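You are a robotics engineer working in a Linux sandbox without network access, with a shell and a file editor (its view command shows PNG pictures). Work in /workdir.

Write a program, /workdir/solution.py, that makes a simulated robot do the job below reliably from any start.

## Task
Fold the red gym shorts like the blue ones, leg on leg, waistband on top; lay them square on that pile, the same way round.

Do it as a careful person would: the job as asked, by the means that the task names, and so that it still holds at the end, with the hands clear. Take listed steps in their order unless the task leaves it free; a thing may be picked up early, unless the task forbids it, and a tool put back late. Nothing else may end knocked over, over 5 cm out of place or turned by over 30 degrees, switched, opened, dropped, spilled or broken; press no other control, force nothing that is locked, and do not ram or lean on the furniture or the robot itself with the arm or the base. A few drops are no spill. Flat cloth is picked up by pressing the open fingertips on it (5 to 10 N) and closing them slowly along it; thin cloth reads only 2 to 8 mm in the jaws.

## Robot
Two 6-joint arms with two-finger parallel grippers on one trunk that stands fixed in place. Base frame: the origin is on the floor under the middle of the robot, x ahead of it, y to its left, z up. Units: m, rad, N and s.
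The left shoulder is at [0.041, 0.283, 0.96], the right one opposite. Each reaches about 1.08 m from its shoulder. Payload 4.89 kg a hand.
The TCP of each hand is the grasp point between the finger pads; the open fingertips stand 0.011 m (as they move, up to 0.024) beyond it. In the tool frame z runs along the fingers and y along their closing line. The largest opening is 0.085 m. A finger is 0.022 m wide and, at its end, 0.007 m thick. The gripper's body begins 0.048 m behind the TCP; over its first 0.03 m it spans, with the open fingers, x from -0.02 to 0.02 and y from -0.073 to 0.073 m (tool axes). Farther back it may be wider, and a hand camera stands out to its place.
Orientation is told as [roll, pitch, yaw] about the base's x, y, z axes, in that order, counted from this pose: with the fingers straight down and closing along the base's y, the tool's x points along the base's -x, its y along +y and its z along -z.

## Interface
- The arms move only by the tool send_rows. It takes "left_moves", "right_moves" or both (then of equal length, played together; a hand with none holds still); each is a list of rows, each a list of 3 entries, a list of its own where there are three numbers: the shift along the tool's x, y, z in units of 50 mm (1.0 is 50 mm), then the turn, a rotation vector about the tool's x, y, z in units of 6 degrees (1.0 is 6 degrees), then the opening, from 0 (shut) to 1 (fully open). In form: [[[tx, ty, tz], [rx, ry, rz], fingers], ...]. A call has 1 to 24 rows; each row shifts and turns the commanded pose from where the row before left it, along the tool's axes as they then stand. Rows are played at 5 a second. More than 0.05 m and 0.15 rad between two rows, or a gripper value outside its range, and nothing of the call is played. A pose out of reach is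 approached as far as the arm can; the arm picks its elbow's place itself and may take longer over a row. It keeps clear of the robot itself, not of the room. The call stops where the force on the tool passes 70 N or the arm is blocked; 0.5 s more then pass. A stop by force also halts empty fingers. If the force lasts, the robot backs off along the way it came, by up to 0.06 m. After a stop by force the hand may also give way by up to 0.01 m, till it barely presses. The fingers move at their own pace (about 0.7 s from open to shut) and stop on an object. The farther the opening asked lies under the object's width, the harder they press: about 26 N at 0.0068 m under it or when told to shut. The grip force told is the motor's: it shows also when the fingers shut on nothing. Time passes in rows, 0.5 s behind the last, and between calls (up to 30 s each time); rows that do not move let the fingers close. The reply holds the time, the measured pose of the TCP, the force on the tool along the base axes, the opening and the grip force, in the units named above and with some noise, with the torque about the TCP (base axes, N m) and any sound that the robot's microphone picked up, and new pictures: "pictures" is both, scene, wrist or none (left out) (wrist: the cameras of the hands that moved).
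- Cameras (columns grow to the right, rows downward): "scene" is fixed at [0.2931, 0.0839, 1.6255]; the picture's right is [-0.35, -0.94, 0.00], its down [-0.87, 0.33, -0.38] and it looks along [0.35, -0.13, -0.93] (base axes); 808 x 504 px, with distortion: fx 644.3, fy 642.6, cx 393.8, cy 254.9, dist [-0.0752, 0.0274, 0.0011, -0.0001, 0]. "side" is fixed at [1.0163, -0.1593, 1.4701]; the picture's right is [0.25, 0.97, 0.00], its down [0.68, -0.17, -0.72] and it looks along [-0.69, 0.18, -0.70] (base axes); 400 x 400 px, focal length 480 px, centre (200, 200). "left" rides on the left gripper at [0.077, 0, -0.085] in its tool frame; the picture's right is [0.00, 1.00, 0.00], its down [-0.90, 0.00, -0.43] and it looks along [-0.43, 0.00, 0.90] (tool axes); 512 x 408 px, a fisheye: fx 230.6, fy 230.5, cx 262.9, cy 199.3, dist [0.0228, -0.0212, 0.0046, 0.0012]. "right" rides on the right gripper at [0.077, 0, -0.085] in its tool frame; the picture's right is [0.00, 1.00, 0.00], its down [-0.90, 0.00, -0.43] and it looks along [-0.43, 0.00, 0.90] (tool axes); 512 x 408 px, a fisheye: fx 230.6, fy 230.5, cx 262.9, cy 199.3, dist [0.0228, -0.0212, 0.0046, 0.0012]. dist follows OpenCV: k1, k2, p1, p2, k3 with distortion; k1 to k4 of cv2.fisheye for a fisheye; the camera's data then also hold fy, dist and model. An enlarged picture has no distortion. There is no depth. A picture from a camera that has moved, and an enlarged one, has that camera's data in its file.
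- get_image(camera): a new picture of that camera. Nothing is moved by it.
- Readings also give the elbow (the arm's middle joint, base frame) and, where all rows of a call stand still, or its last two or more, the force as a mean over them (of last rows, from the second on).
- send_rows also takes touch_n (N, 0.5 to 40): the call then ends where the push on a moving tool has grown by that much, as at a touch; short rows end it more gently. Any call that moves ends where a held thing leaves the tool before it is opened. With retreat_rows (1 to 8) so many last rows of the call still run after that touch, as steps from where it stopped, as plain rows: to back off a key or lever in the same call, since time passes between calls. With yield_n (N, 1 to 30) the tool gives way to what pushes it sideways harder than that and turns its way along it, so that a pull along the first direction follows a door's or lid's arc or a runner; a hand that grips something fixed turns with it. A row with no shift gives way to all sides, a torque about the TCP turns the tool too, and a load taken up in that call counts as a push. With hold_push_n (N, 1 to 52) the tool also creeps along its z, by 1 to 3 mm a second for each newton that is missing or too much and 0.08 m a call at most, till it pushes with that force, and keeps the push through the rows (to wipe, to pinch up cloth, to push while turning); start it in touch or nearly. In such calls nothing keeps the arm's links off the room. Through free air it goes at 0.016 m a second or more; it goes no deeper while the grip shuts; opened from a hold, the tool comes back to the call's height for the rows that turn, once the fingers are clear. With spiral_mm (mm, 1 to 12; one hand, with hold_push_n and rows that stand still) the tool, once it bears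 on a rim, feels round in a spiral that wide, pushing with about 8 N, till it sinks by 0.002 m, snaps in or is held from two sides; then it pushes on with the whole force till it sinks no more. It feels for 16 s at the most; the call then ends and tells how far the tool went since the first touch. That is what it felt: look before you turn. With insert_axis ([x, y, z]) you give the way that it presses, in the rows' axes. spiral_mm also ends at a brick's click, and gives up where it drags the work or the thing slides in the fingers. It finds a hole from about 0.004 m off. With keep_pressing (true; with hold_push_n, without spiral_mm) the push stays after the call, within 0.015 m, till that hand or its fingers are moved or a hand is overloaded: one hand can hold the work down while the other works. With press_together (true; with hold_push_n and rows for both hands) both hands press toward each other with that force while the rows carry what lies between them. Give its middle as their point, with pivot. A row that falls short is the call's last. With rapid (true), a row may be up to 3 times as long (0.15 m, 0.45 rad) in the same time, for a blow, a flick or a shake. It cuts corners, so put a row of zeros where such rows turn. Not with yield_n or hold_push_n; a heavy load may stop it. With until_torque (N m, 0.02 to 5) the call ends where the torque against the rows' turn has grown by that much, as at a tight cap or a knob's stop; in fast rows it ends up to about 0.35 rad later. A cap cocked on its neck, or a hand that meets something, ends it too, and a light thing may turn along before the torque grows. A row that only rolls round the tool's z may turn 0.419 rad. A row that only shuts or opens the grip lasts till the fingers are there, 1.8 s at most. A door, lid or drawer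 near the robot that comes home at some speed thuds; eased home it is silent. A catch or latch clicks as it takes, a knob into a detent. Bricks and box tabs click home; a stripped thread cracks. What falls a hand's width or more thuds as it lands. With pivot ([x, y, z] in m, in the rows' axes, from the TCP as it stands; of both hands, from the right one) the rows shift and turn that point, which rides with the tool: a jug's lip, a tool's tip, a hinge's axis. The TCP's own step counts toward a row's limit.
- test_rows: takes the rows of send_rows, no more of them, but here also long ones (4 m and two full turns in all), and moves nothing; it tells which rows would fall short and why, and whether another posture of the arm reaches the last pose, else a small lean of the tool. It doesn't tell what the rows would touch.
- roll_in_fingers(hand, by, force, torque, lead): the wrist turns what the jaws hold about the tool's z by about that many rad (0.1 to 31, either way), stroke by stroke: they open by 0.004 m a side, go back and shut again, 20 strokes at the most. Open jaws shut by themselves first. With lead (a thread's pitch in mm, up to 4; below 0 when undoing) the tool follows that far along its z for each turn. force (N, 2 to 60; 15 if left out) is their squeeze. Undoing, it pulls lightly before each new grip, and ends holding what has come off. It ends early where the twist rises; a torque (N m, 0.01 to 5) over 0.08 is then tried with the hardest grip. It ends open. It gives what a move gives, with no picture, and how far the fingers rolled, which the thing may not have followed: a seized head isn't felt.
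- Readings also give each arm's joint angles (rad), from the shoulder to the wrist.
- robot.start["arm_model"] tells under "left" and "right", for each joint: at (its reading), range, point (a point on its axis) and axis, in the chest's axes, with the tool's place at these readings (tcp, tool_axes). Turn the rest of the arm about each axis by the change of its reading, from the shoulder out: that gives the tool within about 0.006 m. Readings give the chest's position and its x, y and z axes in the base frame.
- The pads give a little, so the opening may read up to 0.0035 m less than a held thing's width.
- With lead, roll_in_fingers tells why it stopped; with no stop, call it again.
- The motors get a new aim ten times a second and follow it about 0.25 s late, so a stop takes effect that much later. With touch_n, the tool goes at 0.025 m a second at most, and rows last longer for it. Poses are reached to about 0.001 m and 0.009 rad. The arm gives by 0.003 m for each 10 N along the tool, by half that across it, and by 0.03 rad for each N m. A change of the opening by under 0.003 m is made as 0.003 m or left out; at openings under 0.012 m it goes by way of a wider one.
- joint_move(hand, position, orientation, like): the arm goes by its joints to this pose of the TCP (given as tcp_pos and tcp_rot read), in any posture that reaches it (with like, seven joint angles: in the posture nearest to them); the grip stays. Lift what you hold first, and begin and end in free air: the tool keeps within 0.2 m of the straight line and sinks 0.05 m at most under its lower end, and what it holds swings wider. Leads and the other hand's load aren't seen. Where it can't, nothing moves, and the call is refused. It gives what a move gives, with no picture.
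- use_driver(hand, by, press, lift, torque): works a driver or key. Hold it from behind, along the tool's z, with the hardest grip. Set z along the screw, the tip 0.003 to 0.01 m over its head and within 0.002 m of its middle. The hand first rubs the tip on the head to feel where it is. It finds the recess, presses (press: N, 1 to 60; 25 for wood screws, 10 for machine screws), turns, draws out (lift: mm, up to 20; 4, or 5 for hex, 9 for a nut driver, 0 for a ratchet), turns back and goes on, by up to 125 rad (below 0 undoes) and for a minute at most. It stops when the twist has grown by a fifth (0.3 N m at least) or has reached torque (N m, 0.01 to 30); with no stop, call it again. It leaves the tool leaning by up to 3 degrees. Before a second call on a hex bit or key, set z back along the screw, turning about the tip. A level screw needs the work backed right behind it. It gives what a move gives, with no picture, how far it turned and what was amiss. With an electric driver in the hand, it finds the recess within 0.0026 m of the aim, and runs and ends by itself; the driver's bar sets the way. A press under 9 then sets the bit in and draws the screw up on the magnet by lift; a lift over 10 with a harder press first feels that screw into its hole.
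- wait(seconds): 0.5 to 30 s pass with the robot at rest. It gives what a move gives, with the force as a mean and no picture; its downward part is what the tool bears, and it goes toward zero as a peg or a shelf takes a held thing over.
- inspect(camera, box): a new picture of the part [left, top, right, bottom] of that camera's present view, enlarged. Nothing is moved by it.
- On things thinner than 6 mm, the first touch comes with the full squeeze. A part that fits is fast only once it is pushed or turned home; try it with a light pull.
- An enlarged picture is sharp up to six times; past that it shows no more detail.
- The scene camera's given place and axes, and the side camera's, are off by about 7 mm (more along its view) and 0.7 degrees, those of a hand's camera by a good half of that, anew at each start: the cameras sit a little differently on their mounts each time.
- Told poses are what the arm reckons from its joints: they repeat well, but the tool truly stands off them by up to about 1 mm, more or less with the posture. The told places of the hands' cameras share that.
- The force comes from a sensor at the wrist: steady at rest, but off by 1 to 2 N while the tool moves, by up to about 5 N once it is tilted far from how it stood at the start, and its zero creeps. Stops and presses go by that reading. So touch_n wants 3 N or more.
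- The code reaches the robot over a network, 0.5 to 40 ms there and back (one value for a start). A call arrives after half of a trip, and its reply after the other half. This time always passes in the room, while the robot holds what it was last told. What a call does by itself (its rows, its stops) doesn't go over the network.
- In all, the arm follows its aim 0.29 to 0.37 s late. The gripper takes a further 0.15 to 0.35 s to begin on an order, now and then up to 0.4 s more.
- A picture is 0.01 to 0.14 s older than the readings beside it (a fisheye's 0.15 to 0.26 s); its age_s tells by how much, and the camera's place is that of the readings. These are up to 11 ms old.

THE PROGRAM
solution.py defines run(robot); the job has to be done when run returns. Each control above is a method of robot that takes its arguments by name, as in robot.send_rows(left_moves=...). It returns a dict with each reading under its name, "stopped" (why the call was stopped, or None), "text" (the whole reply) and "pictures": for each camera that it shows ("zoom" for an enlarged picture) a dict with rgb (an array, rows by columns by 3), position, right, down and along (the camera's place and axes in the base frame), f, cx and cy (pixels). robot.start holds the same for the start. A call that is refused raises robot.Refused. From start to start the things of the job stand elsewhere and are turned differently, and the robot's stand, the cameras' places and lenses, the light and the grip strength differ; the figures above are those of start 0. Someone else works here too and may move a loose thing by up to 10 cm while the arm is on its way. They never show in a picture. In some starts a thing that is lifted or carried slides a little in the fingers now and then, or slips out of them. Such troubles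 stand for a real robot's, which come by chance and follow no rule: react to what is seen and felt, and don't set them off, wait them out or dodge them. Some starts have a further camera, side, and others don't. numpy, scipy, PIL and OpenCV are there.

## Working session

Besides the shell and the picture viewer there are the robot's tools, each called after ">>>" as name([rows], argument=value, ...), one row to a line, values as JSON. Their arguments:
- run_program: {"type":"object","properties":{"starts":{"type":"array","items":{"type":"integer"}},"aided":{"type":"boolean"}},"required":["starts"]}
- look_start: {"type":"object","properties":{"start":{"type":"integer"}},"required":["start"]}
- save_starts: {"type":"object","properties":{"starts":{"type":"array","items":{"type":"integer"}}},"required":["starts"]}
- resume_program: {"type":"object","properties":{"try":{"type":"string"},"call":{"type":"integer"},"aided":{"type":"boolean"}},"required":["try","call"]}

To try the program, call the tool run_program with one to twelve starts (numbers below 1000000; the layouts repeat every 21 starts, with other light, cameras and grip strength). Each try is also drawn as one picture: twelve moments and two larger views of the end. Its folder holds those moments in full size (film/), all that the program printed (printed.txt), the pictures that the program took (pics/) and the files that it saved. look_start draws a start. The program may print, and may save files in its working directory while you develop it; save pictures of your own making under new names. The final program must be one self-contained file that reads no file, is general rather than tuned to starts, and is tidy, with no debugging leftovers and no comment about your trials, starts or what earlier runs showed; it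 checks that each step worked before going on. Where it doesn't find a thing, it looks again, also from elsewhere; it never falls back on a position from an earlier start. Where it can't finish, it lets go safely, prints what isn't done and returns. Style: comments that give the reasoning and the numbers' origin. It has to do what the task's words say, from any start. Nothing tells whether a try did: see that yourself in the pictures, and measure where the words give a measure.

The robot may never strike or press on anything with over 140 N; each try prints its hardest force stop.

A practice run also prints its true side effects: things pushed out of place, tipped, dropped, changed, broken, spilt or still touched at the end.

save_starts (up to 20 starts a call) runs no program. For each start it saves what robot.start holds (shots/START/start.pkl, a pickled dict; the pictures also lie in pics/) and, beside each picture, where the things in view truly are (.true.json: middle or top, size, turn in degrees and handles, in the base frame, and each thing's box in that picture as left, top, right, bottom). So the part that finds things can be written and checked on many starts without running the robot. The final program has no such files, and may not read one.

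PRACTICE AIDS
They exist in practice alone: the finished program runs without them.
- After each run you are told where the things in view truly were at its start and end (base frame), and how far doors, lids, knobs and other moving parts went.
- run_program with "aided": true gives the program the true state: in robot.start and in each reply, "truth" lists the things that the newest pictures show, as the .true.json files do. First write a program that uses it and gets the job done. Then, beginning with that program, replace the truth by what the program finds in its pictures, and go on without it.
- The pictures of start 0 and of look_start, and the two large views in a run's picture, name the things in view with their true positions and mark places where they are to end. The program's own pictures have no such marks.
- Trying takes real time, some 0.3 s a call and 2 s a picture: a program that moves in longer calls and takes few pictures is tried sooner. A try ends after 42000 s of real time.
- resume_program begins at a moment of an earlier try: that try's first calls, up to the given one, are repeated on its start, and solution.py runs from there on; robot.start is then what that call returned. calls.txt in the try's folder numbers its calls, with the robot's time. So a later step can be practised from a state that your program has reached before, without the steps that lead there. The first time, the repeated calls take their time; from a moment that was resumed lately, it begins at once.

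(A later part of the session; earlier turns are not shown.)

```bash
cd /workdir && sed -n 1,290p src/c_open.py
```

```text
# ---------------------------------------------------------------- where to work

DRAG = 0.03  # cloth is laid down this far short of its place and drawn on, which pulls it straight
UPSIDE_DOWN = np.array([(0, 0.3), (0, -0.3), (-0.43, -0.2), (-0.43, 0.2)])  # the shorts as laid by their hems
# The side seam bulges. Held at these two points, only 12 mm of it lie beyond the line between the hands.
SEAM_GRIPS = np.array([(-0.085, 0.217), (-0.41, 0.29)])
CROSS_GRIPS = np.array([(-FLAP, 0.02), (-FLAP, HIP - 0.02)])  # the ends of the cross fold
PULLS = (0.0, 0.08, 0.16, 0.24)  # how far the shorts may be drawn aside by that seam before it is folded over
SLIDE_GRIPS = np.array([(-0.11, 0.11), (-0.36, 0.16)])  # the middles of the halved shorts' upper and lower part


class Planner:
    """Chooses places on the table where the cloth has room and both hands can do the next steps."""

    def __init__(self, bench):
        self.bench = bench

    def places(self, step, turns):
        points = self.bench.map.points()[::step, ::step].reshape(-1, 2)
        near = np.minimum(*(self.bench.spare(hand, points) for hand in HANDS)) > -0.3
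        points = points[near & (self.bench.on_table(points) > 0.01)]
        return np.c_[np.repeat(points, turns, 0), np.tile(np.arange(turns) * 2 * np.pi / turns, len(points))]

    def grip_costs(self, places, stops, roughly=False):
        """The cost of taking two points of the cloth through stops of (points, height, slant): with
        the left hand at the first point, and with the right hand there."""
        costs = np.zeros((2, len(places)))
        for points, height, slant in stops:
            one, other = placed(points[0], places), placed(points[1], places)
            room = np.array([self.bench.duet(*pair, height, slant, roughly) for pair in ((one, other), (other, one))])
            costs += lack(room, 0.06) + 10 * lack(room, 0.01)
        return costs

    def lying_cost(self, shape, places, pushed=None):
        room = self.bench.room(placed(np.vstack([shape, resampled(shape, 0.1)]), places), pushed).min(1)
        return lack(room, 0.07) + 10 * lack(room, 0.025)

    @staticmethod
    def best(places, cost):
        """The place of least cost; a rough cost first sorts out the hopeless ones."""
        places = places[np.argsort(cost(places, True))[:2500]]
        costs = cost(places, False)
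        return places[np.argmin(costs)], costs.min()

    def trail(self, holder, taker, length):
        """Where one hand draws the hanging cloth out (from the origin along x), for the taker to reach its tail."""
        bench, places = self.bench, self.places(3, 36)
        tail, end = places[:, :2], placed((length, 0), places)
        cost = lack(bench.room(placed([(0, 0), (0.15, 0), (0.3, 0)], places)), 0.2).sum(1)
        cost += lack(bench.room(end), 0.18 if taker == holder else 0.1)
        cost += 20 * (lack(bench.spare(holder, tail, HANG, 1.0), 0.03) + lack(bench.spare(holder, end, 0.3), 0.03))
        cost += 5 * lack(bench.spare(taker, placed([(0, 0), (0.15, 0)], places)), 0.13).sum(1)
        cost += 0.001 * norm(tail - bench.body.pose(holder)[:2])
        cost += sum(lack(SIDE[holder] * point[:, 1], -0.15) for point in (tail, end))  # clear of the resting arm
        if taker != holder:
            cost += 0.1 * lack(SIDE[holder] * np.sin(places[:, 2]), 0.5)
        return places[np.argmin(cost)]

    def spread(self, span, shape, later, pushed=None):
        """Where two hands that far apart lay the cloth down (moving along x, up to the origin), the
        sign of y on which the left hand is, and the cost."""
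        ends = np.array([(0, span / 2), (0, -span / 2)])
        stops = [(ends - [LENGTH + DRAG, 0], LENGTH, 1.0), (ends - [0.15, 0], 0.12, 0.7), (ends, 0, 0.55)]

        def cost(places, roughly):
            hanging = self.bench.off_tray(placed([(-LENGTH - DRAG, y) for y in (-0.25, 0, 0.25)], places), pushed)
            return (self.lying_cost(shape, places, pushed) + 4 * lack(hanging.min(1), 0.0)
                    + self.grip_costs(places, stops, roughly).min(0) + later(places, roughly))

        place, least = self.best(self.places(3, 48), cost)
        print("spread plan", place.round(3), round(least, 4), "room", self.bench.room(placed(shape, place), pushed).min().round(3))  # DEV
        return place, (1, -1)[np.argmin(self.grip_costs(place[None], stops))], least

    def by_corners(self, pushed=None):
        def later(places, roughly):
            return self.grip_costs(places, [([(-0.38, WAIST), (-0.38, -WAIST)], 0, 0.0)], roughly).min(0)

        return self.spread(0.58, UPSIDE_DOWN, later, pushed)

    def by_waist(self, pushed=None):
        def later(places, roughly):
            askew = np.abs(wrap(places[:, 2] - self.bench.pile[2]))
            return self.fold_costs(places, pushed, roughly).min((0, 1)) + 0.1 * lack(2.0, askew)

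        return self.spread(2 * WAIST - 0.03, OPEN, later, pushed)

    def fold_costs(self, places, pushed=None, roughly=False):
        """The cost of folding the shorts leg on leg at these places, for each of PULLS and either
        order of the hands."""
        mirror, lay_at, costs = [1, self.bench.side], self.tray_for_laying(0.0), []
        seam = SEAM_GRIPS * mirror * [1, -1]
        first = self.grip_costs(places, [(seam, 0, 0.45)], roughly)
        for pull in PULLS:
            pulled = np.c_[placed((0, -pull * self.bench.side), places), places[:, 2]]
            stops = [(seam, 0, 0.65), (seam * [1, 0], 0.25, 0.8), ((SEAM_GRIPS - [0, 0.04]) * mirror, 0, 0.5)]
            # What is amiss for the last step costs no more than sliding the halved shorts does.
            last = np.minimum(self.cross_cost(pulled, lay_at, lay_at, roughly), 0.003)
            lying = self.lying_cost(HALF * mirror, pulled, pushed)
            costs.append(first + self.grip_costs(pulled, stops, roughly) + 0.3 * lying + last + 0.01 * pull)
        return np.array(costs)

    @cached_property
    def tray_stops(self):
        """How far the tray may be pushed either way: on the table, and with a hand still able to get behind it."""
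        bench, stops = self.bench, [0.0]
        for pushed in np.outer(np.arange(2, 50, 2) / 100, (1, -1)).ravel():
            home, there = bench.tray_middle(0.0), bench.tray_middle(pushed)
            corners = placed([(x, np.sign(pushed) * TRAY[1]) for x in (-0.11, 0.11)], np.r_[there, bench.pile[2]])
            if bench.on_table(corners).min() > 0 and bench.can_push(home, there) and bench.can_push(there, home):
                stops.append(pushed)
        return np.array(stops)

    def tray_aside(self, cloth):
        """Where the tray stands while the shorts are opened: where it is, unless that cramps the work."""
        bench, later = self.bench, self.bench.tray_middle(self.tray_for_laying(0.0) + 0.001)
        stops = [at for at in self.tray_stops if at == 0 or (abs(at) < 0.33 and bench.can_push(bench.tray_middle(at), later))]
        far = max(stops, key=lambda pushed: bench.off_tray(cloth.middle, pushed))
        costs = {at: self.by_waist(at)[2] + 0.5 * self.by_corners(at)[2] + 0.002 * (at != 0) + 0.005 * abs(at)
                 for at in {0.0, far / 2, far}}
        return min(costs, key=costs.get)

    def cross_hands(self):
        """The hands for the cross fold's ends at the crotch and at the side seam, as the pile lies."""
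        crotch, seam = placed(CROSS_GRIPS * [1, self.bench.side], self.bench.pile)
        return HANDS if abs(skew_of({"left": crotch, "right": seam}) - angle_of(crotch)) < np.pi / 2 else HANDS[::-1]

    def tray_for_laying(self, wish, slant=0.7):
        """The tray's stop nearest to the wish at which both hands reach over the pile."""
        bench, stops = self.bench, self.tray_stops
        piles = bench.pile + np.outer(stops - bench.pushed, np.r_[left_of(along(bench.pile[2])), 0])
        cost = 0.001 * np.abs(stops - wish)
        for hand, grip in zip(self.cross_hands(), CROSS_GRIPS * [1, bench.side]):
            for back, *pose in ((0.02, 0.05, slant), (FLAP + DRAG, FLAP + 0.07, 1.0)):
                cost += lack(bench.spare(hand, placed(grip + [back, 0], piles), *pose), 0.005)
        return stops[np.argmin(cost)]

    def cross_cost(self, places, pushed, lay_at, roughly):
        """The cost of taking the halved shorts up at these places, the tray being pushed on to lay_at first."""
        mirror = [1, self.bench.side]
        grips = self.grip_costs(places, [(CROSS_GRIPS * mirror, 0, 0.3)], roughly)[HANDS.index(self.cross_hands()[0])]
        return grips + np.maximum(*(self.lying_cost(HALF * mirror, places, stop) for stop in (pushed, lay_at)))

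    def for_laying(self, now):
        """Where to slide the halved shorts (None: they can stay) and where to push the tray."""
        bench, grips, plans = self.bench, SLIDE_GRIPS * [1, self.bench.side], []
        easy, strained = self.tray_for_laying(0.0), self.tray_for_laying(0.0, 0.95)
        stops = {strained: 0.1 * abs(easy - strained), easy: 0.0, self.tray_for_laying(bench.pushed): 0.0}
        for lay_at in stops:
            def cost(places, roughly):
                slide = sum(self.grip_costs(at, [(grips, 0, 0.6)], roughly) for at in (now[None], places)).min(0)
                way = norm(placed(grips, places) - placed(grips, now)).mean(1)
                return self.cross_cost(places, bench.pushed, lay_at, roughly) + slide + 0.005 + 0.02 * way

            plans.append((None, self.cross_cost(now[None], bench.pushed, lay_at, False)[0], lay_at))
            plans.append((*self.best(self.places(3, 48), cost), lay_at))
        print("lay plans", [(p if p is None else p.round(2), float(round(c, 4)), float(a)) for p, c, a in plans])  # DEV
        place, _, lay_at = min(plans, key=lambda plan: plan[1] + stops[plan[2]] + 0.003 * (plan[2] != 0))
        return place, lay_at


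# ---------------------------------------------------------------- the job

HANG = 0.72  # the longest way through the cloth, corner to corner
PATIENCE = 1800  # seconds of the robot's time after which no further step is begun


class Job:
    """Opens the shorts out, folds them leg on leg, then folds them across in the air and lays them
    on the pile. Each step is chosen from what the last one left on the table."""

    def __init__(self, robot):
        self.bench = Bench(robot)
        self.body, self.planner = self.bench.body, Planner(self.bench)
        self.cloth = None  # the red patch as last seen
        self.state = "heap"  # or what the last step made of it: "spread", "hung", "open", "halved", "done"
        self.place = None  # where that step left it
        self.aside = 0.0
        self.setbacks = 0  # in a row

    def do(self):
        heap = self.bench.survey()
        for hand in HANDS:
            self.bench.calibrate(hand, heap.middle)
        self.bench.look_at_pile()
        self.aside = self.planner.tray_aside(self.look(heap.outline))
        while self.state != "done":
            if self.body.reading["t"] > PATIENCE:
                raise Failed("the shorts would not come out neatly folded")
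            try:
                print("STEP", self.state, self.body.reading["t"])  # DEV
                self.step()
                self.setbacks = 0
            except Setback as setback:
                print(f"Going back a step: {setback}.")
                self.setbacks += 1
                if self.setbacks > 1:
                    self.state = "heap"
                if not self.holders():
                    self.look(self.cloth.outline, 0.15)

    def step(self):
        if self.holders() or self.setbacks > 1:
            return self.shake_out()
        if self.state == "halved":
            return self.lay_on_pile()
        fit = Fit(self.cloth, OPEN)
        ends, shown = waistband(self.cloth)
        print("seen", fit.place.round(3), np.round([fit.cover, fit.mean, fit.worst, shown], 3))  # DEV
        if self.state == "open":
            return self.fold_legs(fit)
        if self.state == "hung":
            return self.smooth_out(fit)
        if shown > 0.2 and norm(ends[0] - ends[1]) > 0.26:  # more than a doubled band or a hem could show
            return self.spread_by_waist(ends)
        if self.state == "spread":
            return self.spread_by_tail()
        return self.shake_out()

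    def holders(self):
        return [hand for hand in HANDS if self.body.holds(hand)]

    def look(self, points, margin=0.05, height=0.004):
        self.cloth = self.bench.find(TopView.red, points, margin, height)
        return self.cloth

    # ---- holding and carrying

    def take(self, tries, turn=None, force=7):
        """Pinch the cloth. Each try is an opening and, for each hand, a point and a closing angle;
        only hands that have missed so far make the next try."""
        for opening, grips in tries:
            grips = {hand: grip for hand, grip in grips.items() if not self.body.holds(hand)}
            points, closing = ({hand: grip[k] for hand, grip in grips.items()} for k in (0, 1))
            if all(map(self.pinchable, points.values())):
                if self.bench.pinch(self.bench.stance(points, closing, turn), opening, force):
                    return
        holding = [hand for hand in tries[0][1] if self.body.holds(hand)]
        if holding:
            self.bench.let_go(holding)
        raise Setback("the fingers did not get hold of the cloth")

    def pinchable(self, points):
        """Whether both fingertips would stand on the table or on the pile, and not astride the tray's rim."""
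        return (self.bench.on_table(points) > 0.012) & (np.abs(self.bench.off_tray(points) + 0.01) > 0.035)

    def corner_tries(self, corners):
        """Closing along each corner's bisector, then wider, then wider and across it."""
        inward = {hand: self.cloth.inward(corner) for hand, corner in corners.items()}
        return [(opening, {hand: (corner + (opening / 2 + 0.012) * inward[hand], angle_of(inward[hand]) + turn)
                           for hand, corner in corners.items()})
                for opening, turn in ((PINCH_OPENING, 0.0), (0.06, 0.0), (0.06, np.pi / 2))]

    def carry(self, *stops, **options):
        """Move the hands that hold the cloth through these stops, and make sure they still hold it."""
        self.state, ways = "heap", {hand: [stop[hand] for stop in stops] for hand in stops[0]}
        if self.bench.clash(ways):
            P = self.body.trace(ways); print("CLASH", [x.name for x in __import__("traceback").extract_stack()[-4:]], *[p[::6].round(2) for p in P.values()], len(P) == 2 and self.body.gap(**P)[::6].round(3))  # DEV
            raise Setback("the arms are in each other's way")
        self.body.move(ways, **options)
        if not all(self.body.holds(hand) for hand in ways):
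            raise Setback("the cloth slipped out of the fingers")
        if "touch_n" not in options and not self.bench.arrived(stops[-1]):
            raise Setback("the hands did not get to their goal")

    @staticmethod
    def abreast(place, side, span, x):
        return {hand: placed((x, side * SIDE[hand] * span / 2), place) for hand in HANDS}

    def over(self, points, height):
        """Both hands' poses over these points, turned as the line between them turns."""
        now = {hand: self.body.pose(hand) for hand in HANDS}
        turn = skew_of(points) - skew_of(now)
        return {hand: pose_at(points[hand], self.bench.top + height, now[hand][3] + turn) for hand in HANDS}

    def wrist_turns(self, start, end):
        """How far each wrist rolls while the hands carry the cloth from one pair of points to the other."""
        turn = skew_of(end) - skew_of(start)
        return {hand: turn + arm.swivel(start[hand]) - arm.swivel(end[hand]) for hand, arm in self.body.arm.items()}

    def span(self):
        return norm(self.body.pose("left")[:2] - self.body.pose("right")[:2])

    def hang(self, place, side, span, length, level=0.0):
        """Lift the cloth, which hangs that long, and bring it to where it is laid down from. The line
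        between the hands turns on the way without going slack."""
        now = {hand: self.body.pose(hand)[:2] for hand in HANDS}
        end = self.abreast(place, side, span, -length - DRAG)
        stops = []
```

```bash
cd /workdir && sed -n 290,560p src/c_open.py; cat dev/rec.py dev/e6.py
```

```text
        stops = []
        for share in np.linspace(0, 1, 7):
            middle = (1 - share) * sum(now.values()) / 2 + share * sum(end.values()) / 2
            half = span / 2 * along(np.pi / 2 + (1 - share) * skew_of(now) + share * skew_of(end))
            stops.append(self.over({hand: middle + SIDE[hand] * half for hand in HANDS}, level + length + 0.03))
        self.carry(*stops, settle=2)

    def lay(self, place, side, span, length, level=0.0):
        """Lay the hanging cloth down from its lower edge on: the hands go forward as far as they sink."""
        way = ((0.04 - length, length - 0.07), (-0.06, 0.035), (-0.02, 0.013))
        self.carry(*(self.over(self.abreast(place, side, span, x), level + height) for x, height in way), speed=0.2)
        self.bench.let_go(HANDS)

    # ---- opening the shorts out

    def spread(self, place, side, widest, shape):
        """Hang the cloth between both hands, pull it taut and lay it on the table."""
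        self.hang(place, side, self.span(), LENGTH)
        # 7 N is nearly three times the shorts' weight: enough to straighten the edge between the hands.
        self.carry(self.over(self.abreast(place, side, max(widest, self.span()), -LENGTH - DRAG), LENGTH + 0.03), touch_n=7)
        print("span", self.span())  # DEV
        self.lay(place, side, self.span() - 0.004, LENGTH)
        self.look(placed(shape, place))
        self.place = place

    def loose_corners(self, hand):
        """The cloth's corners that this hand can pinch, sharpest first."""
        corners = [point for point, _ in self.cloth.corners(widest=3.1)
                   if self.pinchable(point + 0.032 * self.cloth.inward(point)) and self.bench.spare(hand, point) > -0.02]
        if not corners:
            raise Setback("no corner of the shorts is within reach")
        return np.array(corners)

    def trail(self, holder, taker):
        """Hang the cloth from one hand and draw it out on the table, so that the corner that hung
        lowest lies bare at the far end; the taker pinches that corner."""
        bench, length = self.bench, 0.46
        place, start = self.planner.trail(holder, taker, length), self.body.pose(holder)
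        tail, end = place[:2], placed((length, 0), place)
        if not bench.arrived({OTHER[holder]: bench.rest(OTHER[holder])}):
            bench.travel({OTHER[holder]: bench.rest(OTHER[holder])})
        up = pose_at(start, max(start[2], bench.top + 0.3), start[3])
        self.carry({holder: up}, {holder: pose_at(tail, bench.top + HANG, start[3])}, settle=2)
        heights = (0.3, HOVER) if taker == holder else (0.3,)
        self.carry(*({holder: pose_at(end, bench.top + height, start[3])} for height in heights))
        if taker == holder:
            bench.let_go([holder])
        view = bench.view(placed([(0, 0), (0.2, 0)], place), 0.14)
        tip = Patch(view, view.red())
        if tip.area < 0.005:
            raise Setback("the shorts' loose end is not to be seen")
        self.cloth = tip
        corners = self.loose_corners(taker)
        self.take(self.corner_tries({taker: corners[np.argmin(unplaced(corners, place)[:, 0])]}))

    def put_down(self):
        """Lower whatever is held onto the free table and let it go."""
        bench, holders = self.bench, self.holders()
        if not holders:
            return
        hand = max(holders, key=self.body.width)
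        bench.let_go([OTHER[hand]])
        bench.travel({OTHER[hand]: bench.rest(OTHER[hand])})
        start, spot = self.body.pose(hand), self.planner.trail(hand, hand, 0.0)[:2]
        self.body.move({hand: [pose_at(spot, bench.top + height, start[3]) for height in (0.5, HOVER)]})
        bench.let_go([hand])
        self.look(spot, 0.35)

    def shake_out(self):
        """Whatever point the shorts hang from, a corner hangs lowest. Taking the lowest point twice
        gives two far corners, between which the shorts fall open."""
        if len(self.holders()) == 2 or self.setbacks > 1:
            self.put_down()
        if self.holders():
            hand = self.holders()[0]
            self.bench.let_go([OTHER[hand]])
        else:
            if abs(self.bench.pushed - self.aside) > 0.03 and self.setbacks < 2:
                self.move_tray(self.aside)
            hand = self.bench.nearest_hand(self.cloth.middle)
            corners = self.loose_corners(hand)
            self.take(self.corner_tries({hand: corners[self.setbacks % len(corners)]}))
            self.trail(hand, hand)
        self.trail(hand, OTHER[hand])
        self.spread(*self.planner.by_corners()[:2], 0.66, UPSIDE_DOWN)
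        self.state = "spread"

    def spread_by_corners(self, one, other):
        hands, room = self.bench.share(one, other)
        if room < -0.01:
            return self.shake_out()
        place, side, _ = self.planner.by_corners()
        corners = dict(zip(hands, (one, other)))
        self.take(self.corner_tries(corners), self.wrist_turns(corners, self.abreast(place, side, 0.58, 0)))
        self.spread(place, side, 0.66, UPSIDE_DOWN)
        self.state = "spread"

    def spread_by_tail(self):
        """Shorts that were held by a waist corner and a hem corner trail the other hem corner, nearer
        to the waist. That one and the farther held corner are the two hems, below which the waist hangs free."""
        outline = self.cloth.outline
        own = unplaced(outline, self.place)
        tail = outline[np.argmin(own[:, 0])]
        held = [outline[np.argmax(own @ (0.5, side))] for side in (1, -1)]
        self.spread_by_corners(tail, max(held, key=lambda corner: norm(corner - tail)))

    def spread_by_waist(self, ends):
        hands, room = self.bench.share(*ends)
        if room < -0.01:
            return self.shake_out()
        place, side, _ = self.planner.by_waist()
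        corners, band = dict(zip(hands, ends)), unit(ends[1] - ends[0])
        down = left_of(band)  # the outline runs anticlockwise
        # Closing across the band pleats it lengthwise, which springs open again and leaves the corners square.
        tries = [(opening, {hand: (end + inset * way * band + (opening / 2 + 0.005) * down, angle_of(down))
                            for hand, end, way in zip(hands, ends, (1, -1))})
                 for opening, inset in ((0.036, 0.015), (0.05, 0.022), (0.06, 0.035))]
        self.take(tries, self.wrist_turns(corners, self.abreast(place, side, 2 * WAIST, 0)))
        print("flipped", (hands[0] == "left") == (side > 0))  # DEV
        self.spread(place, side, 2 * WAIST, OPEN)
        self.state = "hung"

    def smooth(self, fit, centre, within, strokes):
        """Hold the cloth down at the centre and stroke outward wherever it falls short of its shape."""
        bench, rim = self.bench, np.vstack([fit.shape, resampled(fit.shape, 0.01)])
        tried = np.where(norm(rim - centre) > 0.16, 0, 2)
        for _ in range(strokes):
            short = -self.cloth.inside(fit.at(rim))
            k = np.argmax(np.where(tried < 2, short - 0.01 * tried, -1))
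            if short[k] - 0.01 * tried[k] < within or tried[k] > 1:
                break
            tried += norm(rim - rim[k]) < 0.06
            pin, way, reach = fit.at(centre), fit.way(rim[k] - centre), norm(rim[k] - centre)
            # A flap that is turned over has its edge twice as far in as the cloth falls short.
            line = pin + np.linspace(max(reach - 2 * short[k] - 0.04, 0.12), reach, 20)[:, None] * way
            line = line[bench.room(line) > 0.025]
            print("stroke", rim[k].round(2), short[k].round(3), len(line))  # DEV
            if len(line) < 5:
                continue
            (holder, stroker), _ = bench.share(pin, line[-1])
            paths = {hand: [pose_at(point, bench.top, self.body.wound(hand, pin, angle_of(way), np.pi)) for point in points]
                     for hand, points in ((holder, [pin]), (stroker, line[[0, -1]]))}
            bench.rub(paths, 3.5)
            fit = Fit(self.look(fit.at(fit.shape)), fit.shape, fit.place)
            print("seen", fit.place.round(3), np.round([fit.cover, fit.mean, fit.worst], 3))  # DEV
        return fit

    def smooth_out(self, fit):
        """Smooth the shorts that were laid by their waist, or else hang them by their hems once more."""
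        if fit.mean < 0.024:
            fit = self.smooth(fit, np.array([-0.22, 0.0]), 0.02, 5)
        if fit.worst < 0.04:
            self.state = "open"
            return
        own = unplaced(self.cloth.outline, self.place)
        self.spread_by_corners(*(self.cloth.outline[np.argmax(own @ (-1, side))] for side in (1, -1)))

    # ---- folding

    def fold_legs(self, fit):
        """Carry one side seam over onto the other. The hands rise and sink as far as they go across,
        so the cloth hangs plumb from them and the lower leg is not pulled along."""
        bench, mirror = self.bench, np.array([1, self.bench.side])
        over = fit.way((0, bench.side))
        edges = [fit.edge(grip * mirror * [1, -1], (0, -bench.side)) for grip in SEAM_GRIPS]
        costs = self.planner.fold_costs(fit.place[None])[..., 0]
        pull, hands = PULLS[np.argmin(costs) // 2], (HANDS, HANDS[::-1])[np.argmin(costs) % 2]
        tries = [(opening, {hand: (edge + inset * over, fit.place[2] + closing) for hand, edge in zip(hands, edges)})
                 for opening, inset, closing in FOLD_TRIES]
        self.take(tries)
        for slant in (0.7, 0.45, 0.2, 0.0):  # the fingers end up pointing back along the cloth, if the other arm allows
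            ways = {}
            for hand in hands:
                start = self.body.pose(hand)
                width = (fit.place[:2] - start[:2]) @ over
                way = [(pull, 0.02, 0), (0, 0.035, 0)] if pull else []
                way += [(0.5 * width, 0.62 * width, 0), (width, width, 0.4), (1.5 * width - 0.02, 0.55 * width, 0.85),
                        (2 * width - 0.03, 0.022, 1)]
                ways[hand] = [pose_at(start[:2] + (across - pull) * over, bench.top + height, start[3], -share * slant * over)
                              for across, height, share in way]
            if not bench.clash(ways):
                break
        print("fold", hands, pull, slant)  # DEV
        self.carry(*(dict(zip(ways, stop)) for stop in zip(*ways.values())), speed=0.2)
        bench.let_go(HANDS)
        place = fit.place - np.r_[pull * over, 0]
        half = Fit(self.look(placed(HALF * mirror, place)), HALF * mirror, place)
        print("seen half", half.place.round(3), np.round([half.cover, half.mean, half.worst], 3))  # DEV
        half = self.smooth(half, np.array([-0.22, 0.04]) * mirror, 0.02, 3)
        if half.worst > 0.05:
            raise Setback("the legs do not lie on each other")
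        self.state, self.place = "halved", half.place

    def slide(self, start, end):
        """Slide the halved shorts over the table as they lie: the fingertips grip cloth better than the table does."""
        grips = SLIDE_GRIPS * [1, self.bench.side]
        end = np.r_[end[:2], start[2] + wrap(end[2] - start[2])]
        places = np.linspace(start, end, 6)
        hands = (HANDS, HANDS[::-1])[np.argmin(self.planner.grip_costs(places, [(grips, 0, 0.6)]).sum(1))]
        paths = {}
        for hand, grip in zip(hands, grips):
            yaw = self.body.wound(hand, placed(grip, places[3]), places[3, 2], np.pi) - places[3, 2]
            paths[hand] = [pose_at(placed(grip, place), self.bench.top, yaw + place[2]) for place in places]
        self.bench.rub(paths, 5)
        self.place = Fit(self.look(placed(HALF * [1, self.bench.side], end)), HALF * [1, self.bench.side], end).place

    def move_tray(self, pushed):
        """Push the tray, and see by what lies on it how far it went."""
        bench = self.bench
        covered = bench.off_tray(self.cloth.middle) < 0
        if not covered:
            bench.look_at_pile()
        pile, before, cloth = bench.pile, bench.pushed, self.cloth
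        bench.push_tray(pushed)
        if covered:
            self.look(cloth.outline + (bench.pile - pile)[:2], height=PILE_HEIGHT + 0.006)
            bench.pile = pile + np.r_[self.cloth.middle - cloth.middle, 0]
        else:
            bench.look_at_pile()
            self.look(cloth.outline)
        bench.pushed = before + unplaced(bench.pile[:2], pile)[1]

    def lay_on_pile(self):
        """Lift the halved shorts by both ends of the cross fold, so that they fold by their own weight,
        and lay them on the pile with the legs leading: those end underneath, the waistband on top."""
        bench, mirror = self.bench, np.array([1, self.bench.side])
        place, lay_at = self.planner.for_laying(self.place)
        if place is not None:
            self.slide(self.place, place)
        if abs(lay_at - bench.pushed) > 0.022:
            self.move_tray(lay_at)
        else:
            bench.look_at_pile()
        half = Fit(self.cloth, HALF * mirror, self.place)
        # The fold's bend takes up about 8 mm of each flap.
        x = unplaced(half.edge((0, bench.side * WAIST / 2), (1, 0)), half.place)[0] - FLAP - 0.008
        outward, up = half.way((0, bench.side)), half.way((1, 0))
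        crotch = half.edge((x + 0.03, 0), (0, -bench.side)) - 0.03 * up
        seam = half.edge((x, bench.side * HIP), (0, bench.side))
        hands = self.planner.cross_hands()
        tries = [(opening, {hand: (edge + inset * way * outward, half.place[2])
                            for hand, edge, way in zip(hands, (crotch, seam), (1, -1))})
                 for opening, inset in ((0.045, 0.02), (0.06, 0.03))]
        place = np.r_[placed((-FLAP, bench.side * HIP / 2), bench.pile), bench.pile[2] + np.pi]
        side = bench.side * SIDE[hands[0]]
        self.take(tries, self.wrist_turns(dict(zip(hands, (crotch, seam))), self.abreast(place, side, HIP, 0)), force=10)
        span = self.span() + 0.006
        self.hang(place, side, span, FLAP, PILE_HEIGHT)
        self.lay(place, side, span, FLAP, PILE_HEIGHT)
        self.look(placed(FOLDED * mirror, bench.pile), height=PILE_HEIGHT + 0.006)
        own = unplaced(self.cloth.outline, bench.pile) * mirror
        fit = Fit(self.cloth, FOLDED * mirror, bench.pile)
        print("RES final edges", (own.min(0) - FOLDED.min(0)).round(3), (own.max(0) - FOLDED.max(0)).round(3), "size", np.ptp(own, axis=0).round(3), (fit.place - bench.pile).round(3), np.round([fit.cover, fit.mean, fit.worst], 3))  # DEV
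        self.state = "done"

    def tidy_up(self):
        """Leave the hands empty and clear, and the tray where it stood."""
        for _ in range(3):
            try:
                self.put_down()
                if abs(self.bench.pushed) > 0.015:
                    self.move_tray(0.0)
            except (Setback, Failed) as trouble:
                print(f"While tidying up: {trouble}.")
        self.body.opening.update(dict.fromkeys(HANDS, FULL_OPENING))
        self.bench.travel({hand: self.bench.rest(hand) for hand in HANDS})


FOLD_TRIES = ((0.034, 0.014, 0.0), (0.05, 0.022, 0.0))


# ======== dev recorder (not part of the final program)
import os, pickle, sys, time, traceback
class Rec:
    def __init__(s, robot):
        s.r=robot; s.start=robot.start; s.Refused=robot.Refused; s.n=0; s.t0=time.time(); s.T=None; s.all={}
        os.makedirs('my',exist_ok=True); s.note(robot.start)
        pickle.dump(robot.start,open('my/start.pkl','wb'))
    def note(s,o):
        for t in o.get('truth',[]) or []:
            if t['name'].startswith('red'): s.T=t
    def __getattr__(s,name):
        def f(**k):
            s.n+=1
            o=getattr(s.r,name)(**k); s.note(o)
            st='>'.join(x.name for x in traceback.extract_stack()[:-1] if x.filename.endswith('solution.py') and x.name not in('run','send','move','main','<listcomp>'))
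            opt={a:b for a,b in k.items() if not a.endswith('_moves')}
            if name=='send_rows':
                hs=[h for h in HANDS if h+'_moves' in k]
                print(f"#{s.n} t={o['t']} w={time.time()-s.t0:.0f} {st} n={len(k[hs[0]+'_moves'])} {opt or ''}",*[f"{h[0]}{np.round(o[h+'_tcp_pos'],3).tolist()} F{o[h+'_contact_force']} M{o.get(h+'_moment')} w{o[h+'_grip_width']}" for h in hs],('STOP '+o['stopped'][:110]) if o['stopped'] else '')
                extra=[l for l in o['text'].split('\n') if not l.startswith(('t:','left_','right_','chest','left joints','right joints','stopped'))]
                if extra: print('    EXTRA',extra)
            else: print(f"#{s.n} {name} {st} {opt}")
            if o.get('pictures'):
                pickle.dump(dict(pictures=o['pictures'],truth=o.get('truth'),stack=st),open(f'my/{s.n:03d}.pkl','wb'))
            if name=='send_rows' and o.get('truth') and s.T: print('    TRUE',s.T['own_corners'],s.T['neck'],s.T['lies_open'],s.T['top_z'])
            sys.stdout.flush()
            return o
        return f
def run(robot):
    keep=sys.stdout; sys.stdout=open('log.txt','w')
    try: main(Rec(robot))
    except Exception: traceback.print_exc(file=sys.stdout); print('CRASH',traceback.format_exc()[-300:],file=keep)
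    finally: sys.stdout.flush(); sys.stdout=keep
START=int(os.getcwd().split('start')[-1].split('_')[0]) if 'start' in os.getcwd() else 0

FAKE='fk' in os.getcwd()
ORDER=[0,1,2,5,7,8,9,10,13,14,17,19]
PATIENCE=220 if FAKE else 400
def main(robot):
    global FOLD_TRIES
    v=(ORDER.index(START) if START in ORDER else 0)%3;print('variant',v)
    FOLD_TRIES=[FOLD_TRIES,((0.032,0.018,np.pi/2),(0.045,0.026,np.pi/2)),((0.04,0.012,np.pi/2),(0.04,0.022,np.pi/2))][v]
    j=Job(robot)
    try: j.do()
    except Failed as e: print('FAILED',e)
    j.tidy_up()
    pickle.dump(dict(mount=j.bench.mount_error,pile=j.bench.pile,top=j.bench.top,table=j.bench.table),open('my/bench.pkl','wb'))
```

```bash
cd /workdir && cat dev/ev.sh dev/lg.sh dev/sheet.py dev/all.sh; cat dev/fake.py; ls runs/017_start13 runs/017_start13/my
```

```text
#!/bin/sh
# ev.sh run starts... : events only
r=$(printf %03d $1); shift
for s in "$@"; do echo "== $s"; grep -v 'TRUE\|^calibrate\|^pile\|^spread plan\|^flipped\|EXTRA' /workdir/runs/${r}_start$s/log.txt | awk '/^#/{ if(/STOP/ && !/touch_n/) print; next} {print}' | sed 's/ w=[0-9]*//; s/ M\[[^]]*\]//g; s/, /,/g; s/array//g; s/  */ /g; s/Going back a step/BACK/' | cut -c1-260 | awk '/^STEP/{printf "\n%s",$0; next} /^seen/{sub(/\[[^]]*\] /,"")} {printf " | %s",$0}'; echo; done
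#!/bin/sh
# lg.sh run start : compact log
grep -v "TRUE\|EXTRA ..stops so" /workdir/runs/$(printf %03d $1)_start$2/log.txt | sed 's/ w=[0-9]*//; s/ M\[[^]]*\]//g; s/, /,/g; s/{.rapid.: True}//' | sed 's/do>step>//; s/>find>view//; s/{.camera.: //' | cut -c1-${3:-210}
# sheet.py out size half run:start[:indices] ...   top views of the recorded pictures, true corners marked
import os,sys,glob,pickle
exec(open('/workdir/src/a_base.py').read())
out,S,half=sys.argv[1],int(sys.argv[2]),float(sys.argv[3]);cols=int(sys.argv[4])
rows=[]
for a in sys.argv[5:]:
    a=a.split(':');fs=sorted(glob.glob(f'/workdir/runs/{int(a[0]):03d}_start{a[1]}/my/[0-9]*.pkl'))
    if len(a)>2:
        if a[2].startswith('#'): fs=[f for f in fs if str(int(f[-7:-4])) in a[2][1:].split(',')]
        elif a[2][0].isalpha(): fs=[f for f in fs if a[2] in pickle.load(open(f,'rb'))['stack']]
        else: fs=eval('fs['+a[2].replace('..',':')+']')
    ims=[]
    for f in fs if isinstance(fs,list) else [fs]:
        d=pickle.load(open(f,'rb'));cam=list(d['pictures'].values())[0]
        if list(d['pictures'])[0] not in HANDS:
            if 'ALL' in os.environ:
                im=cam['rgb'][...,::-1];k=S/max(im.shape);im=cv2.resize(im,None,fx=k,fy=k,interpolation=cv2.INTER_AREA);im=np.pad(im,((0,S-im.shape[0]),(0,S-im.shape[1]),(0,0)))
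                cv2.putText(im,a[1]+'#'+f[-7:-4],(4,14),0,0.45,(255,255,255),1);ims.append(im)
            continue
        T=[t for t in d['truth'] or [] if t['name'].startswith('red')]
        v=TopView(cam,Grid((0.8,0),(0.65,1.2),0.01),0.754);p=Patch(v,v.red())
        c=T[0]['centre'][:2] if T else (p.middle if p.area else cam['position'][:2])
        g=Grid(c,half,2*half/S);v=TopView(cam,g,0.754)
        im=v.rgb.astype(np.uint8)[::-1,::-1,::-1].copy()
        if T:
            for k,q in enumerate(T[0]['own_corners']+[T[0]['neck']]):
                q=np.array(q);e=cam['position'];q=e+(q-e)*(e[2]-0.754)/max(e[2]-q[2],0.01)
                ij=(S-1-(q[:2]-g.corner)/g.cell).round().astype(int)
                cv2.circle(im,(int(ij[1]),int(ij[0])),3,[(0,255,0),(0,160,0),(255,255,0),(255,0,0),(255,255,255)][k],1)
        cv2.putText(im,a[1]+'#'+f[-7:-4],(4,14),0,0.45,(255,255,255),2);cv2.putText(im,a[1]+'#'+f[-7:-4],(4,14),0,0.45,(0,0,0),1);ims.append(im)
    rows.append(ims)
if cols: al=sum(rows,[]);rows=[al[i:i+cols] for i in range(0,len(al),cols)]
rows=[np.hstack(r) for r in rows if r];W=max(r.shape[1] for r in rows)
cv2.imwrite(out,np.vstack([np.pad(r,((0,0),(0,W-r.shape[1]),(0,0))) for r in rows]))
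#!/bin/sh
export HIDE='\|calibrate\|^pile\|variant\|^span\|^seen\|STEP\|flipped'"$H"
python dev/fake.py 0 1 2 3 5 6 7 8 9 > /tmp/f1.txt 2>&1 &
python dev/fake.py 10 11 13 14 15 16 17 18 19 20 > /tmp/f2.txt 2>&1; wait
cat /tmp/f1.txt /tmp/f2.txt | awk '/^==/{delete seen; n=0} /^spread plan/{n++; if(n<=3) next} !seen[$0]++' | sed 's/array//g' | cut -c1-${1:-200}
"""Kinematic stand-in for the robot: the cloth is drawn wherever the program expects it. Catches crashes and bad rows."""
import pickle,numpy as np,cv2,sys,os,time,traceback
from scipy.spatial.transform import Rotation as Ro
M=pickle.load(open('/workdir/dev/maps.pkl','rb'))
class Fake:
    class Refused(Exception):pass
    def __init__(s,i,G):
        s.G=G;S=pickle.load(open('/workdir/runs/009_start10/my/start.pkl','rb'));s.start=dict(S);s.m=M[i]
        s.grid=G['Grid']((0.8,0),(0.8,1.5),0.002);s.red=s.m['heap'];s.band=None;s.blue=s.m['goal'].copy();s.redz=0.754
        s.p={h:np.array(S[h+'_tcp_pos']) for h in G['HANDS']};s.R={h:Ro.from_euler('xyz',S[h+'_tcp_rot']).as_matrix()@G['FINGERS_DOWN'] for h in s.p}
        s.w={h:0.085 for h in s.p};s.t=0;s.n=0
        s.cam={h:{k:((S['pictures'][h][k]-(s.p[h] if k=='position' else 0))@s.R[h]) for k in('position','right','down','along')} for h in s.p}
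        s.body=G['Body'](s);J,B=G['Job'],G['Bench']
        for C,n in ((J,'look'),(B,'push_tray')):
            if not hasattr(C,'_'+n): setattr(C,'_'+n,getattr(C,n))
        def look(j,points,margin=0.05,height=0.004):
            P=np.array(points)
            if P.ndim==2 and (len(P)<30 or height>0.01):
                s.red=P;s.redz=0.75+height;s.band=None
                if len(P)==4:
                    s.n+=1
                    if s.n==1: s.red=np.array([P[0],P[1],P[2]*.6+P[3]*.4])
                    else: s.band=P[2:]+0.04*G['unit'](P[0]+P[1]-P[2]-P[3])
            return J._look(j,points,margin,height)
        def push(b,pushed):
            old=b.pile.copy();B._push_tray(b,pushed);s.blue+=b.pile-old;print('push',round(pushed,3),'cloth off tray',b.off_tray(s.red).min().round(3))
        J.look=look;B.push_tray=push
    def reply(s,st=None,pics={}):
        o=dict(stopped=st,text='t:',t=round(s.t,1),pictures=pics,truth=s.start['truth'])
        for h in s.p:
            o[h+'_tcp_pos']=s.p[h].round(4).tolist();o[h+'_tcp_rot']=Ro.from_matrix(s.R[h]@s.G['FINGERS_DOWN']).as_euler('xyz').round(3).tolist()
            o[h+'_grip_width']=round(s.w[h],4);o[h+'_contact_force']=[0,0,0]
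        return o
    def send_rows(s,**k):
        hs=[h for h in s.p if h+'_moves' in k];n=len(k[hs[0]+'_moves']);assert 1<=n<=24 and all(len(k[h+'_moves'])==n for h in hs)
        m=3 if k.get('rapid') else 1;s.t+=0.5+n/5;worst=1;gap=1;low=1
        assert not(k.get('rapid') and k.get('hold_push_n'))
        for i in range(n):
            for h in hs:
                t,r,g=k[h+'_moves'][i];t=np.array(t)*.05;r=np.radians(r)*6
                assert np.linalg.norm(t)<=.05*m and np.linalg.norm(r)<=.15*m and 0<=g<=1,(t,r,g)
                s.p[h]=s.p[h]+s.R[h]@t;s.R[h]=s.R[h]@Ro.from_rotvec(r).as_matrix();s.w[h]=g*.085 if g>0 else (.0045 if k.get('hold_push_n') or s.w[h]==.0045 else 0)
                if k.get('touch_n')==5 and s.p[h][2]<0.772: s.p[h][2]=0.772;return s.reply('touch')
            s.body.reading=s.reply();P={h:s.body.pose(h) for h in s.p}
            low=min(low,*[min(P[h][2]+s.G['shorter'](s.w[h]),(s.body.arm[h].balls(P[h])[:,2]-s.G['Arm'].RADII)[[9,11,12,13]].min())-0.75 for h in hs])
            worst=min(worst,*[s.body.arm[h].slack(P[h]) for h in hs]);gap=min(gap,s.body.gap(**P))
        st='>'.join(x.name for x in traceback.extract_stack() if x.filename.endswith('solution.py') and x.name not in('run','send','move','main','do','step','f'))
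        if worst<-0.006 or gap<0.03 or low<0: print('WARN slack %.3f gap %.3f low %.3f'%(worst,gap,low),st)
        if st.endswith('pinch') and k.get('hold_push_n'):
            q=[(round(float(np.linalg.norm(P[h][4:])),2),round(float(s.R[h][2,1]),2)) for h in hs]
            if max(a for a,b in q)>0.3 or max(abs(b) for a,b in q)>0.03: print('slant,unlevel',q,st)
        return s.reply()
    def get_image(s,camera):
        if camera not in s.p: return s.reply()
        h=camera;c=dict(s.start['pictures'][h]);G=s.G
        for k,v in s.cam[h].items(): c[k]=s.R[h]@v+(s.p[h] if k=='position' else 0)
        v,u=np.indices((408,512));x=(u-c['cx'])/c['f'];y=(v-c['cy'])/c['fy'];td=np.hypot(x,y)+1e-9;th=td.copy();k=c['dist']
        for _ in range(4): a=th*th;th=td/(1+a*(k[0]+a*(k[1]+a*(k[2]+a*k[3]))))
        d=(np.sin(th)*x/td)[...,None]*c['right']+(np.sin(th)*y/td)[...,None]*c['down']+np.cos(th)[...,None]*c['along']
        im=np.full((408,512,3),110,np.uint8)
        L=[(s.m['table'],.75,(225,190,130)),(G['placed'](G['FOLDED']*[1,-1],s.blue),.786,(45,60,105)),(s.red,s.redz,(190,65,55))]
        if s.band is not None:
            n=0.0025*G['left_of'](G['unit'](s.band[1]-s.band[0]));L.append((np.vstack([s.band+n,s.band[::-1]-n]),s.redz,(160,55,46)))
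        for poly,z,col in L:
            P=c['position'][:2]+d[...,:2]*((c['position'][2]-z)/np.maximum(-d[...,2],.01))[...,None]
            q=((P-s.grid.corner)/s.grid.cell).astype(np.float32)
            im[cv2.remap(s.grid.filled(poly).astype(np.uint8),q[...,1],q[...,0],0)>0]=col
        c['rgb']=im
        return s.reply(pics={h:c})
if __name__=='__main__':
    os.makedirs('/tmp/fk%d'%os.getpid(),exist_ok=True);os.chdir('/tmp/fk%d'%os.getpid())
    G={};exec(compile(open('/workdir/solution.py').read(),'solution.py','exec'),G)
    for i in map(int,sys.argv[1:]):
        t=time.time();G['run'](Fake(i,G));print('==',i,round(time.time()-t,1),flush=True);os.system("grep -v '^#\\|TRUE%s' log.txt; grep '^#.* t=' log.txt|tail -1|cut -c1-20"%os.environ.get('HIDE',''))
runs/017_start13:
calls.txt
film
film.png
log.txt
my
pics
printed.txt
solution.py

runs/017_start13/my:
002.pkl
003.pkl
009.pkl
011.pkl
013.pkl
015.pkl
017.pkl
019.pkl
021.pkl
023.pkl
025.pkl
027.pkl
029.pkl
036.pkl
038.pkl
047.pkl
054.pkl
065.pkl
076.pkl
087.pkl
098.pkl
108.pkl
116.pkl
118.pkl
120.pkl
126.pkl
128.pkl
135.pkl
137.pkl
146.pkl
bench.pkl
start.pkl
```

```bash
cd /workdir && dev/ev.sh 017 13 17 5 | cut -c1-170
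```

```text
== 13

== 17

== 5
grep: /workdir/runs/015_start13/log.txt: No such file or directory
grep: /workdir/runs/015_start17/log.txt: No such file or directory
grep: /workdir/runs/015_start5/log.txt: No such file or directory
```

```bash
cd /workdir && dev/ev.sh 17 0 1 2 5 7 8 9 10 13 14 17 19 | grep -v '^$' | sed 's/| stroke[^|]*//g' | cut -c1-200
```

```text
== 0
 | variant 0
STEP heap 39.0 | seen [0.206 0.103 0.305 0.118] | span 0.5554501486075322
STEP spread 117.5 | seen [0.578 0.053 0.248 0.219] | span 0.350006518170789
STEP hung 151.0 | seen [0.972 0.007 0.039 0.175] | seen [0.945 0.01 0.023] | seen [0.921 0.011 0.036] | seen [0.885 0.014 0.053] | seen [0.814 0.022 0.082] | #94 t=215.0 do>step>smooth_out>smooth>look
STEP spread 254.6 | seen [0.602 0.05 0.228 0.156] | span 0.44661937106375643
STEP spread 286.3 | seen [0.743 0.028 0.089 0.138] | #123 t=299.4 do>step>spread_by_tail>spread_by_corners>spread>hang>carry n=24 l[0.515,0.123,0.991] F[0.5,0.0,-1.3] w0.0036 r[0.82,-0.287,0.991] F[0.
STEP heap 299.4 | span 0.5463374000208464
STEP spread 346.9 | seen [0.583 0.054 0.151 0.126] | span 0.6297265573260025
STEP spread 381.1 | seen [0.636 0.044 0.145 0.282] | span 0.3444453700009398 | FAILED the shorts would not come out neatly folded
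== 1
 | variant 1
STEP heap 46.6 | seen [0.206 0.102 0.287 0.088] | BACK: the cloth slipped out of the fingers.
STEP heap 152.7 | BACK: no corner of the shorts is within reach.
STEP heap 168.9 | span 0.5026698748273881
STEP spread 257.9 | seen [0.603 0.048 0.206 0.088] | span 0.6193714754139107
STEP spread 294.9 | seen [0.606 0.048 0.178 0.325] | span 0.3582076662672492
STEP hung 327.1 | seen [0.994 0.004 0.011 0.207]
STEP open 327.1 | seen [0.994 0.004 0.011 0.207] | fold ('left','right') 0.24 0.7 | BACK: the hands did not get to their goal.
STEP heap 343.8 | span 0.5345228008839688 | FAILED the shorts would not come out neatly folded
== 2
 | variant 2
STEP heap 44.2 | seen [0.203 0.104 0.296 0.101] | span 0.5417606423819898
STEP spread 153.4 | seen [0.63 0.045 0.214 0.347] | span 0.3467293607133745
STEP hung 190.3 | seen [0.995 0.003 0.016 0.326] | seen [0.996 0.004 0.017]
STEP open 199.8 | seen [0.996 0.004 0.017 0.328] | fold ('left','right') 0.24 0.7 | seen half [1.047 0.005 0.02 ]
STEP halved 220.8 | lay plans [(None,0.3403,0.26),(([0.61,0.04,3.27]),0.0369,0.26),(None,0.3403,0.3),(([0.63,0.06,3.14]),0.0507,0.3)] | BACK: the fingers did not get hold of the cloth.
STEP halved 254.6 | lay plans [(None,0.417,0.26),(([0.61,0.04,3.27]),0.0228,0.26),(None,0.417,0.3),(([0.63,0.06,3.14]),0.0367,0.3)] | #108 t=260.0 do>step>lay_on_pile>slide>rub n=4 l[0.585,0.423,0.809
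== 5
 | variant 0
STEP heap 45.5 | seen [0.203 0.102 0.289 0.136] | span 0.519091932064375
STEP spread 166.0 | seen [0.625 0.049 0.232 0.067] | span 0.655268862546138
STEP spread 202.5 | seen [0.688 0.042 0.162 0.164] | span 0.6037820547904451
STEP spread 235.2 | seen [0.548 0.057 0.227 0.068] | span 0.6576964750877146
STEP spread 270.0 | seen [0.428 0.061 0.234 0.068] | span 0.6154140661914276
STEP spread 300.6 | seen [0.484 0.057 0.258 0.089] | span 0.6238152546062697
STEP spread 332.6 | seen [0.362 0.064 0.251 0.059] | span 0.5746483839502871
STEP spread 365.2 | seen [0.418 0.059 0.234 0.037] | span 0.6517450364111605
STEP spread 396.1 | seen [0.339 0.065 0.249 0.065] | span 0.5740375516151904 | FAILED the shorts would not come out neatly folded
== 7
 | variant 1
STEP heap 37.7 | seen [0.205 0.104 0.286 0.135] | span 0.6499261305841434
STEP spread 132.6 | seen [0.654 0.042 0.173 0.345] | span 0.34764437646920326
STEP hung 170.6 | seen [0.963 0.005 0.024 0.152] | seen [0.917 0.011 0.036] | seen [0.906 0.013 0.028] | seen [0.773 0.036 0.119] | seen [0.703 0.036 0.097] | seen [0.726 0.033 0.085] | span 0.4718514
STEP spread 319.5 | seen [0.514 0.062 0.185 0.16 ] | span 0.5461827100428543
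STEP spread 349.0 | seen [0.615 0.045 0.16 0.306] | span 0.3438081075293874
STEP hung 387.0 | seen [0.928 0.009 0.041 0.254] | seen [0.899 0.014 0.042] | seen [0.765 0.028 0.08 ] | seen [0.772 0.027 0.102] | seen [0.808 0.021 0.071] | #179 t=458.3 do>step>smooth_out>smooth>lo
== 8
 | variant 2
STEP heap 43.6 | seen [0.202 0.104 0.295 0.115] | span 0.5525125377448823
STEP spread 147.4 | seen [0.629 0.045 0.205 0.346] | span 0.3487025837653482
STEP hung 179.6 | seen [0.99 0.004 0.017 0.138]
STEP open 179.6 | seen [0.99 0.004 0.017 0.138] | fold ('right','left') 0.16 0.7 | seen half [1.068 0.007 0.027] | FAILED the red shorts are not to be seen on the table | While tidying up: the red sho
== 9
 | variant 0
STEP heap 36.8 | seen [0.201 0.105 0.296 0.107] | #36 t=84.6 do>step>shake_out>trail>carry n=24 l[0.819,0.252,1.272] F[1.0,-1.0,0.6] w0.0 STOP stopped in row 15 (left hand): the held thing left the to
STEP heap 86.7 | seen [0.318 0.077 0.275 0.068] | BACK: the cloth slipped out of the fingers.
STEP heap 152.7 | BACK: the cloth slipped out of the fingers.
STEP heap 234.4 | FAILED the red shorts are not to be seen on the table
== 10
 | variant 1
STEP heap 45.0 | seen [0.208 0.101 0.29 0.085] | span 0.5219215175980404
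STEP spread 158.6 | seen [0.641 0.045 0.146 0.32 ] | span 0.2987908336718047
STEP hung 187.0 | seen [0.923 0.012 0.051 0.141] | seen [0.887 0.013 0.044] | seen [0.88 0.015 0.046] | seen [0.437 0.07 0.158] | seen [0.436 0.07 0.153] | seen [0.412 0.071 0.195] | BACK: the fingers
STEP hung 260.0 | seen [0.41 0.067 0.238 0.109] | BACK: the fingers did not get hold of the cloth.
STEP heap 262.4 | #128 t=302.5 do>step>shake_out>trail>carry n=21 r[0.616,0.144,1.383] F[0.4,-0.1,-0.6] w0.0 STOP stopped in row 16 (right hand): the held thing left the tool; the commanded pose is no
STEP heap 308.0 | span 0.646910382896937
STEP spread 391.1 | seen [0.572 0.056 0.212 0.047] | span 0.6577315964677292 | FAILED the shorts would not come out neatly folded
== 13
 | variant 2
STEP heap 46.3 | seen [0.207 0.105 0.287 0.096] | span 0.5750361721673238
STEP spread 162.5 | seen [0.566 0.052 0.174 0.123] | span 0.5555556725538728
STEP spread 197.7 | seen [0.575 0.051 0.173 0.139] | span 0.6149496492968948
STEP spread 232.5 | seen [0.57 0.053 0.238 0.114] | span 0.6580639128380485
STEP spread 266.8 | seen [0.655 0.042 0.154 0.33 ] | span 0.35355156923742703
STEP hung 296.7 | seen [0.965 0.005 0.02 0.199]
STEP open 296.7 | seen [0.965 0.005 0.02 0.199] | fold ('right','left') 0.0 0.7 | seen half [1.07 0.007 0.021]
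STEP halved 319.3 | lay plans [(None,0.1453,0.0),(([0.46,0.02,3.14]),0.0083,0.0),(None,0.077,-0.04),(([0.46,0.09,3.01]),0.0075,-0.04)] | RES final edges [ 0. -0.013] [0.032 0.01 ] size [0.297 0.321] [
== 14
 | variant 0
STEP heap 42.2 | seen [0.216 0.098 0.298 0.17 ] | span 0.48819454930454864
STEP spread 154.1 | seen [0.691 0.034 0.209 0.042] | span 0.6481545267370412
STEP spread 186.9 | seen [0.649 0.045 0.159 0.282] | span 0.3368694778192229
STEP hung 220.7 | seen [0.956 0.005 0.019 0.209]
STEP open 220.7 | seen [0.956 0.005 0.019 0.209] | fold ('left','right') 0.16 0.7 | seen half [1.068 0.011 0.064] | seen [1.088 0.012 0.062] | BACK: the legs do not lie on each other.
STEP heap 264.7 | seen [0.545 0.058 0.193 0.121] | span 0.6244410261274738
STEP spread 334.7 | seen [0.674 0.042 0.154 0.158] | span 0.615221158051824
STEP spread 370.0 | seen [0.582 0.055 0.174 0.074] | span 0.6061983695508518 | FAILED the shorts would not come out neatly folded
== 17
 | variant 1
STEP heap 45.9 | seen [0.203 0.102 0.289 0.113] | span 0.3453898460701272 | BACK: the cloth slipped out of the fingers.
STEP heap 151.0 | span 0.322851302437468
STEP spread 202.2 | seen [0.492 0.066 0.218 0.122] | span 0.525611978724813
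STEP spread 234.2 | seen [0.658 0.041 0.168 0.04 ] | span 0.657407152594705
STEP spread 268.6 | seen [0.661 0.044 0.182 0.283] | span 0.32884401726848933
STEP hung 304.9 | seen [0.938 0.006 0.017 0.228]
STEP open 304.9 | seen [0.938 0.006 0.017 0.228] | fold ('left','right') 0.24 0.7 | seen half [1.08 0.009 0.031]
STEP halved 331.9 | lay plans [(None,0.0406,0.0),(([ 0.56,-0.3 , 3.27]),0.0071,0.0),(None,0.001,-0.32),(([ 0.53,-0.18, 3.14]),0.0055,-0.32)] | RES final edges [ 0.004 -0.013] [0.025 0.017] size [0.286
== 19
 | variant 2
STEP heap 47.9 | seen [0.207 0.104 0.295 0.108] | BACK: the fingers did not get hold of the cloth.
STEP heap 107.5 | BACK: the fingers did not get hold of the cloth.
STEP heap 128.0 | span 0.6565560534257995
STEP spread 221.8 | seen [0.669 0.042 0.16 0.204] | span 0.5954117294251378
STEP spread 252.5 | seen [0.562 0.053 0.276 0.069] | span 0.652449669728261
STEP spread 283.9 | seen [0.648 0.042 0.139 0.231] | span 0.3054220935494388
STEP hung 316.0 | seen [0.962 0.007 0.029 0.103] | seen [0.913 0.012 0.055] | #137 t=342.2 do>step>smooth_out>smooth>look>find>view>travel n=10 {'rapid': True} l[0.676,0.269,0.951] F[-0.2,-0.8,-1.2] w
STEP spread 390.0 | seen [0.656 0.046 0.183 0.214] | span 0.617382345379195 | FAILED the shorts would not come out neatly folded
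```

```bash
cd /workdir && python dev/sheet.py /tmp/a.png 330 0.42 5 17:13:-10.. 17:17:-10..
```

```text
(no output)
```

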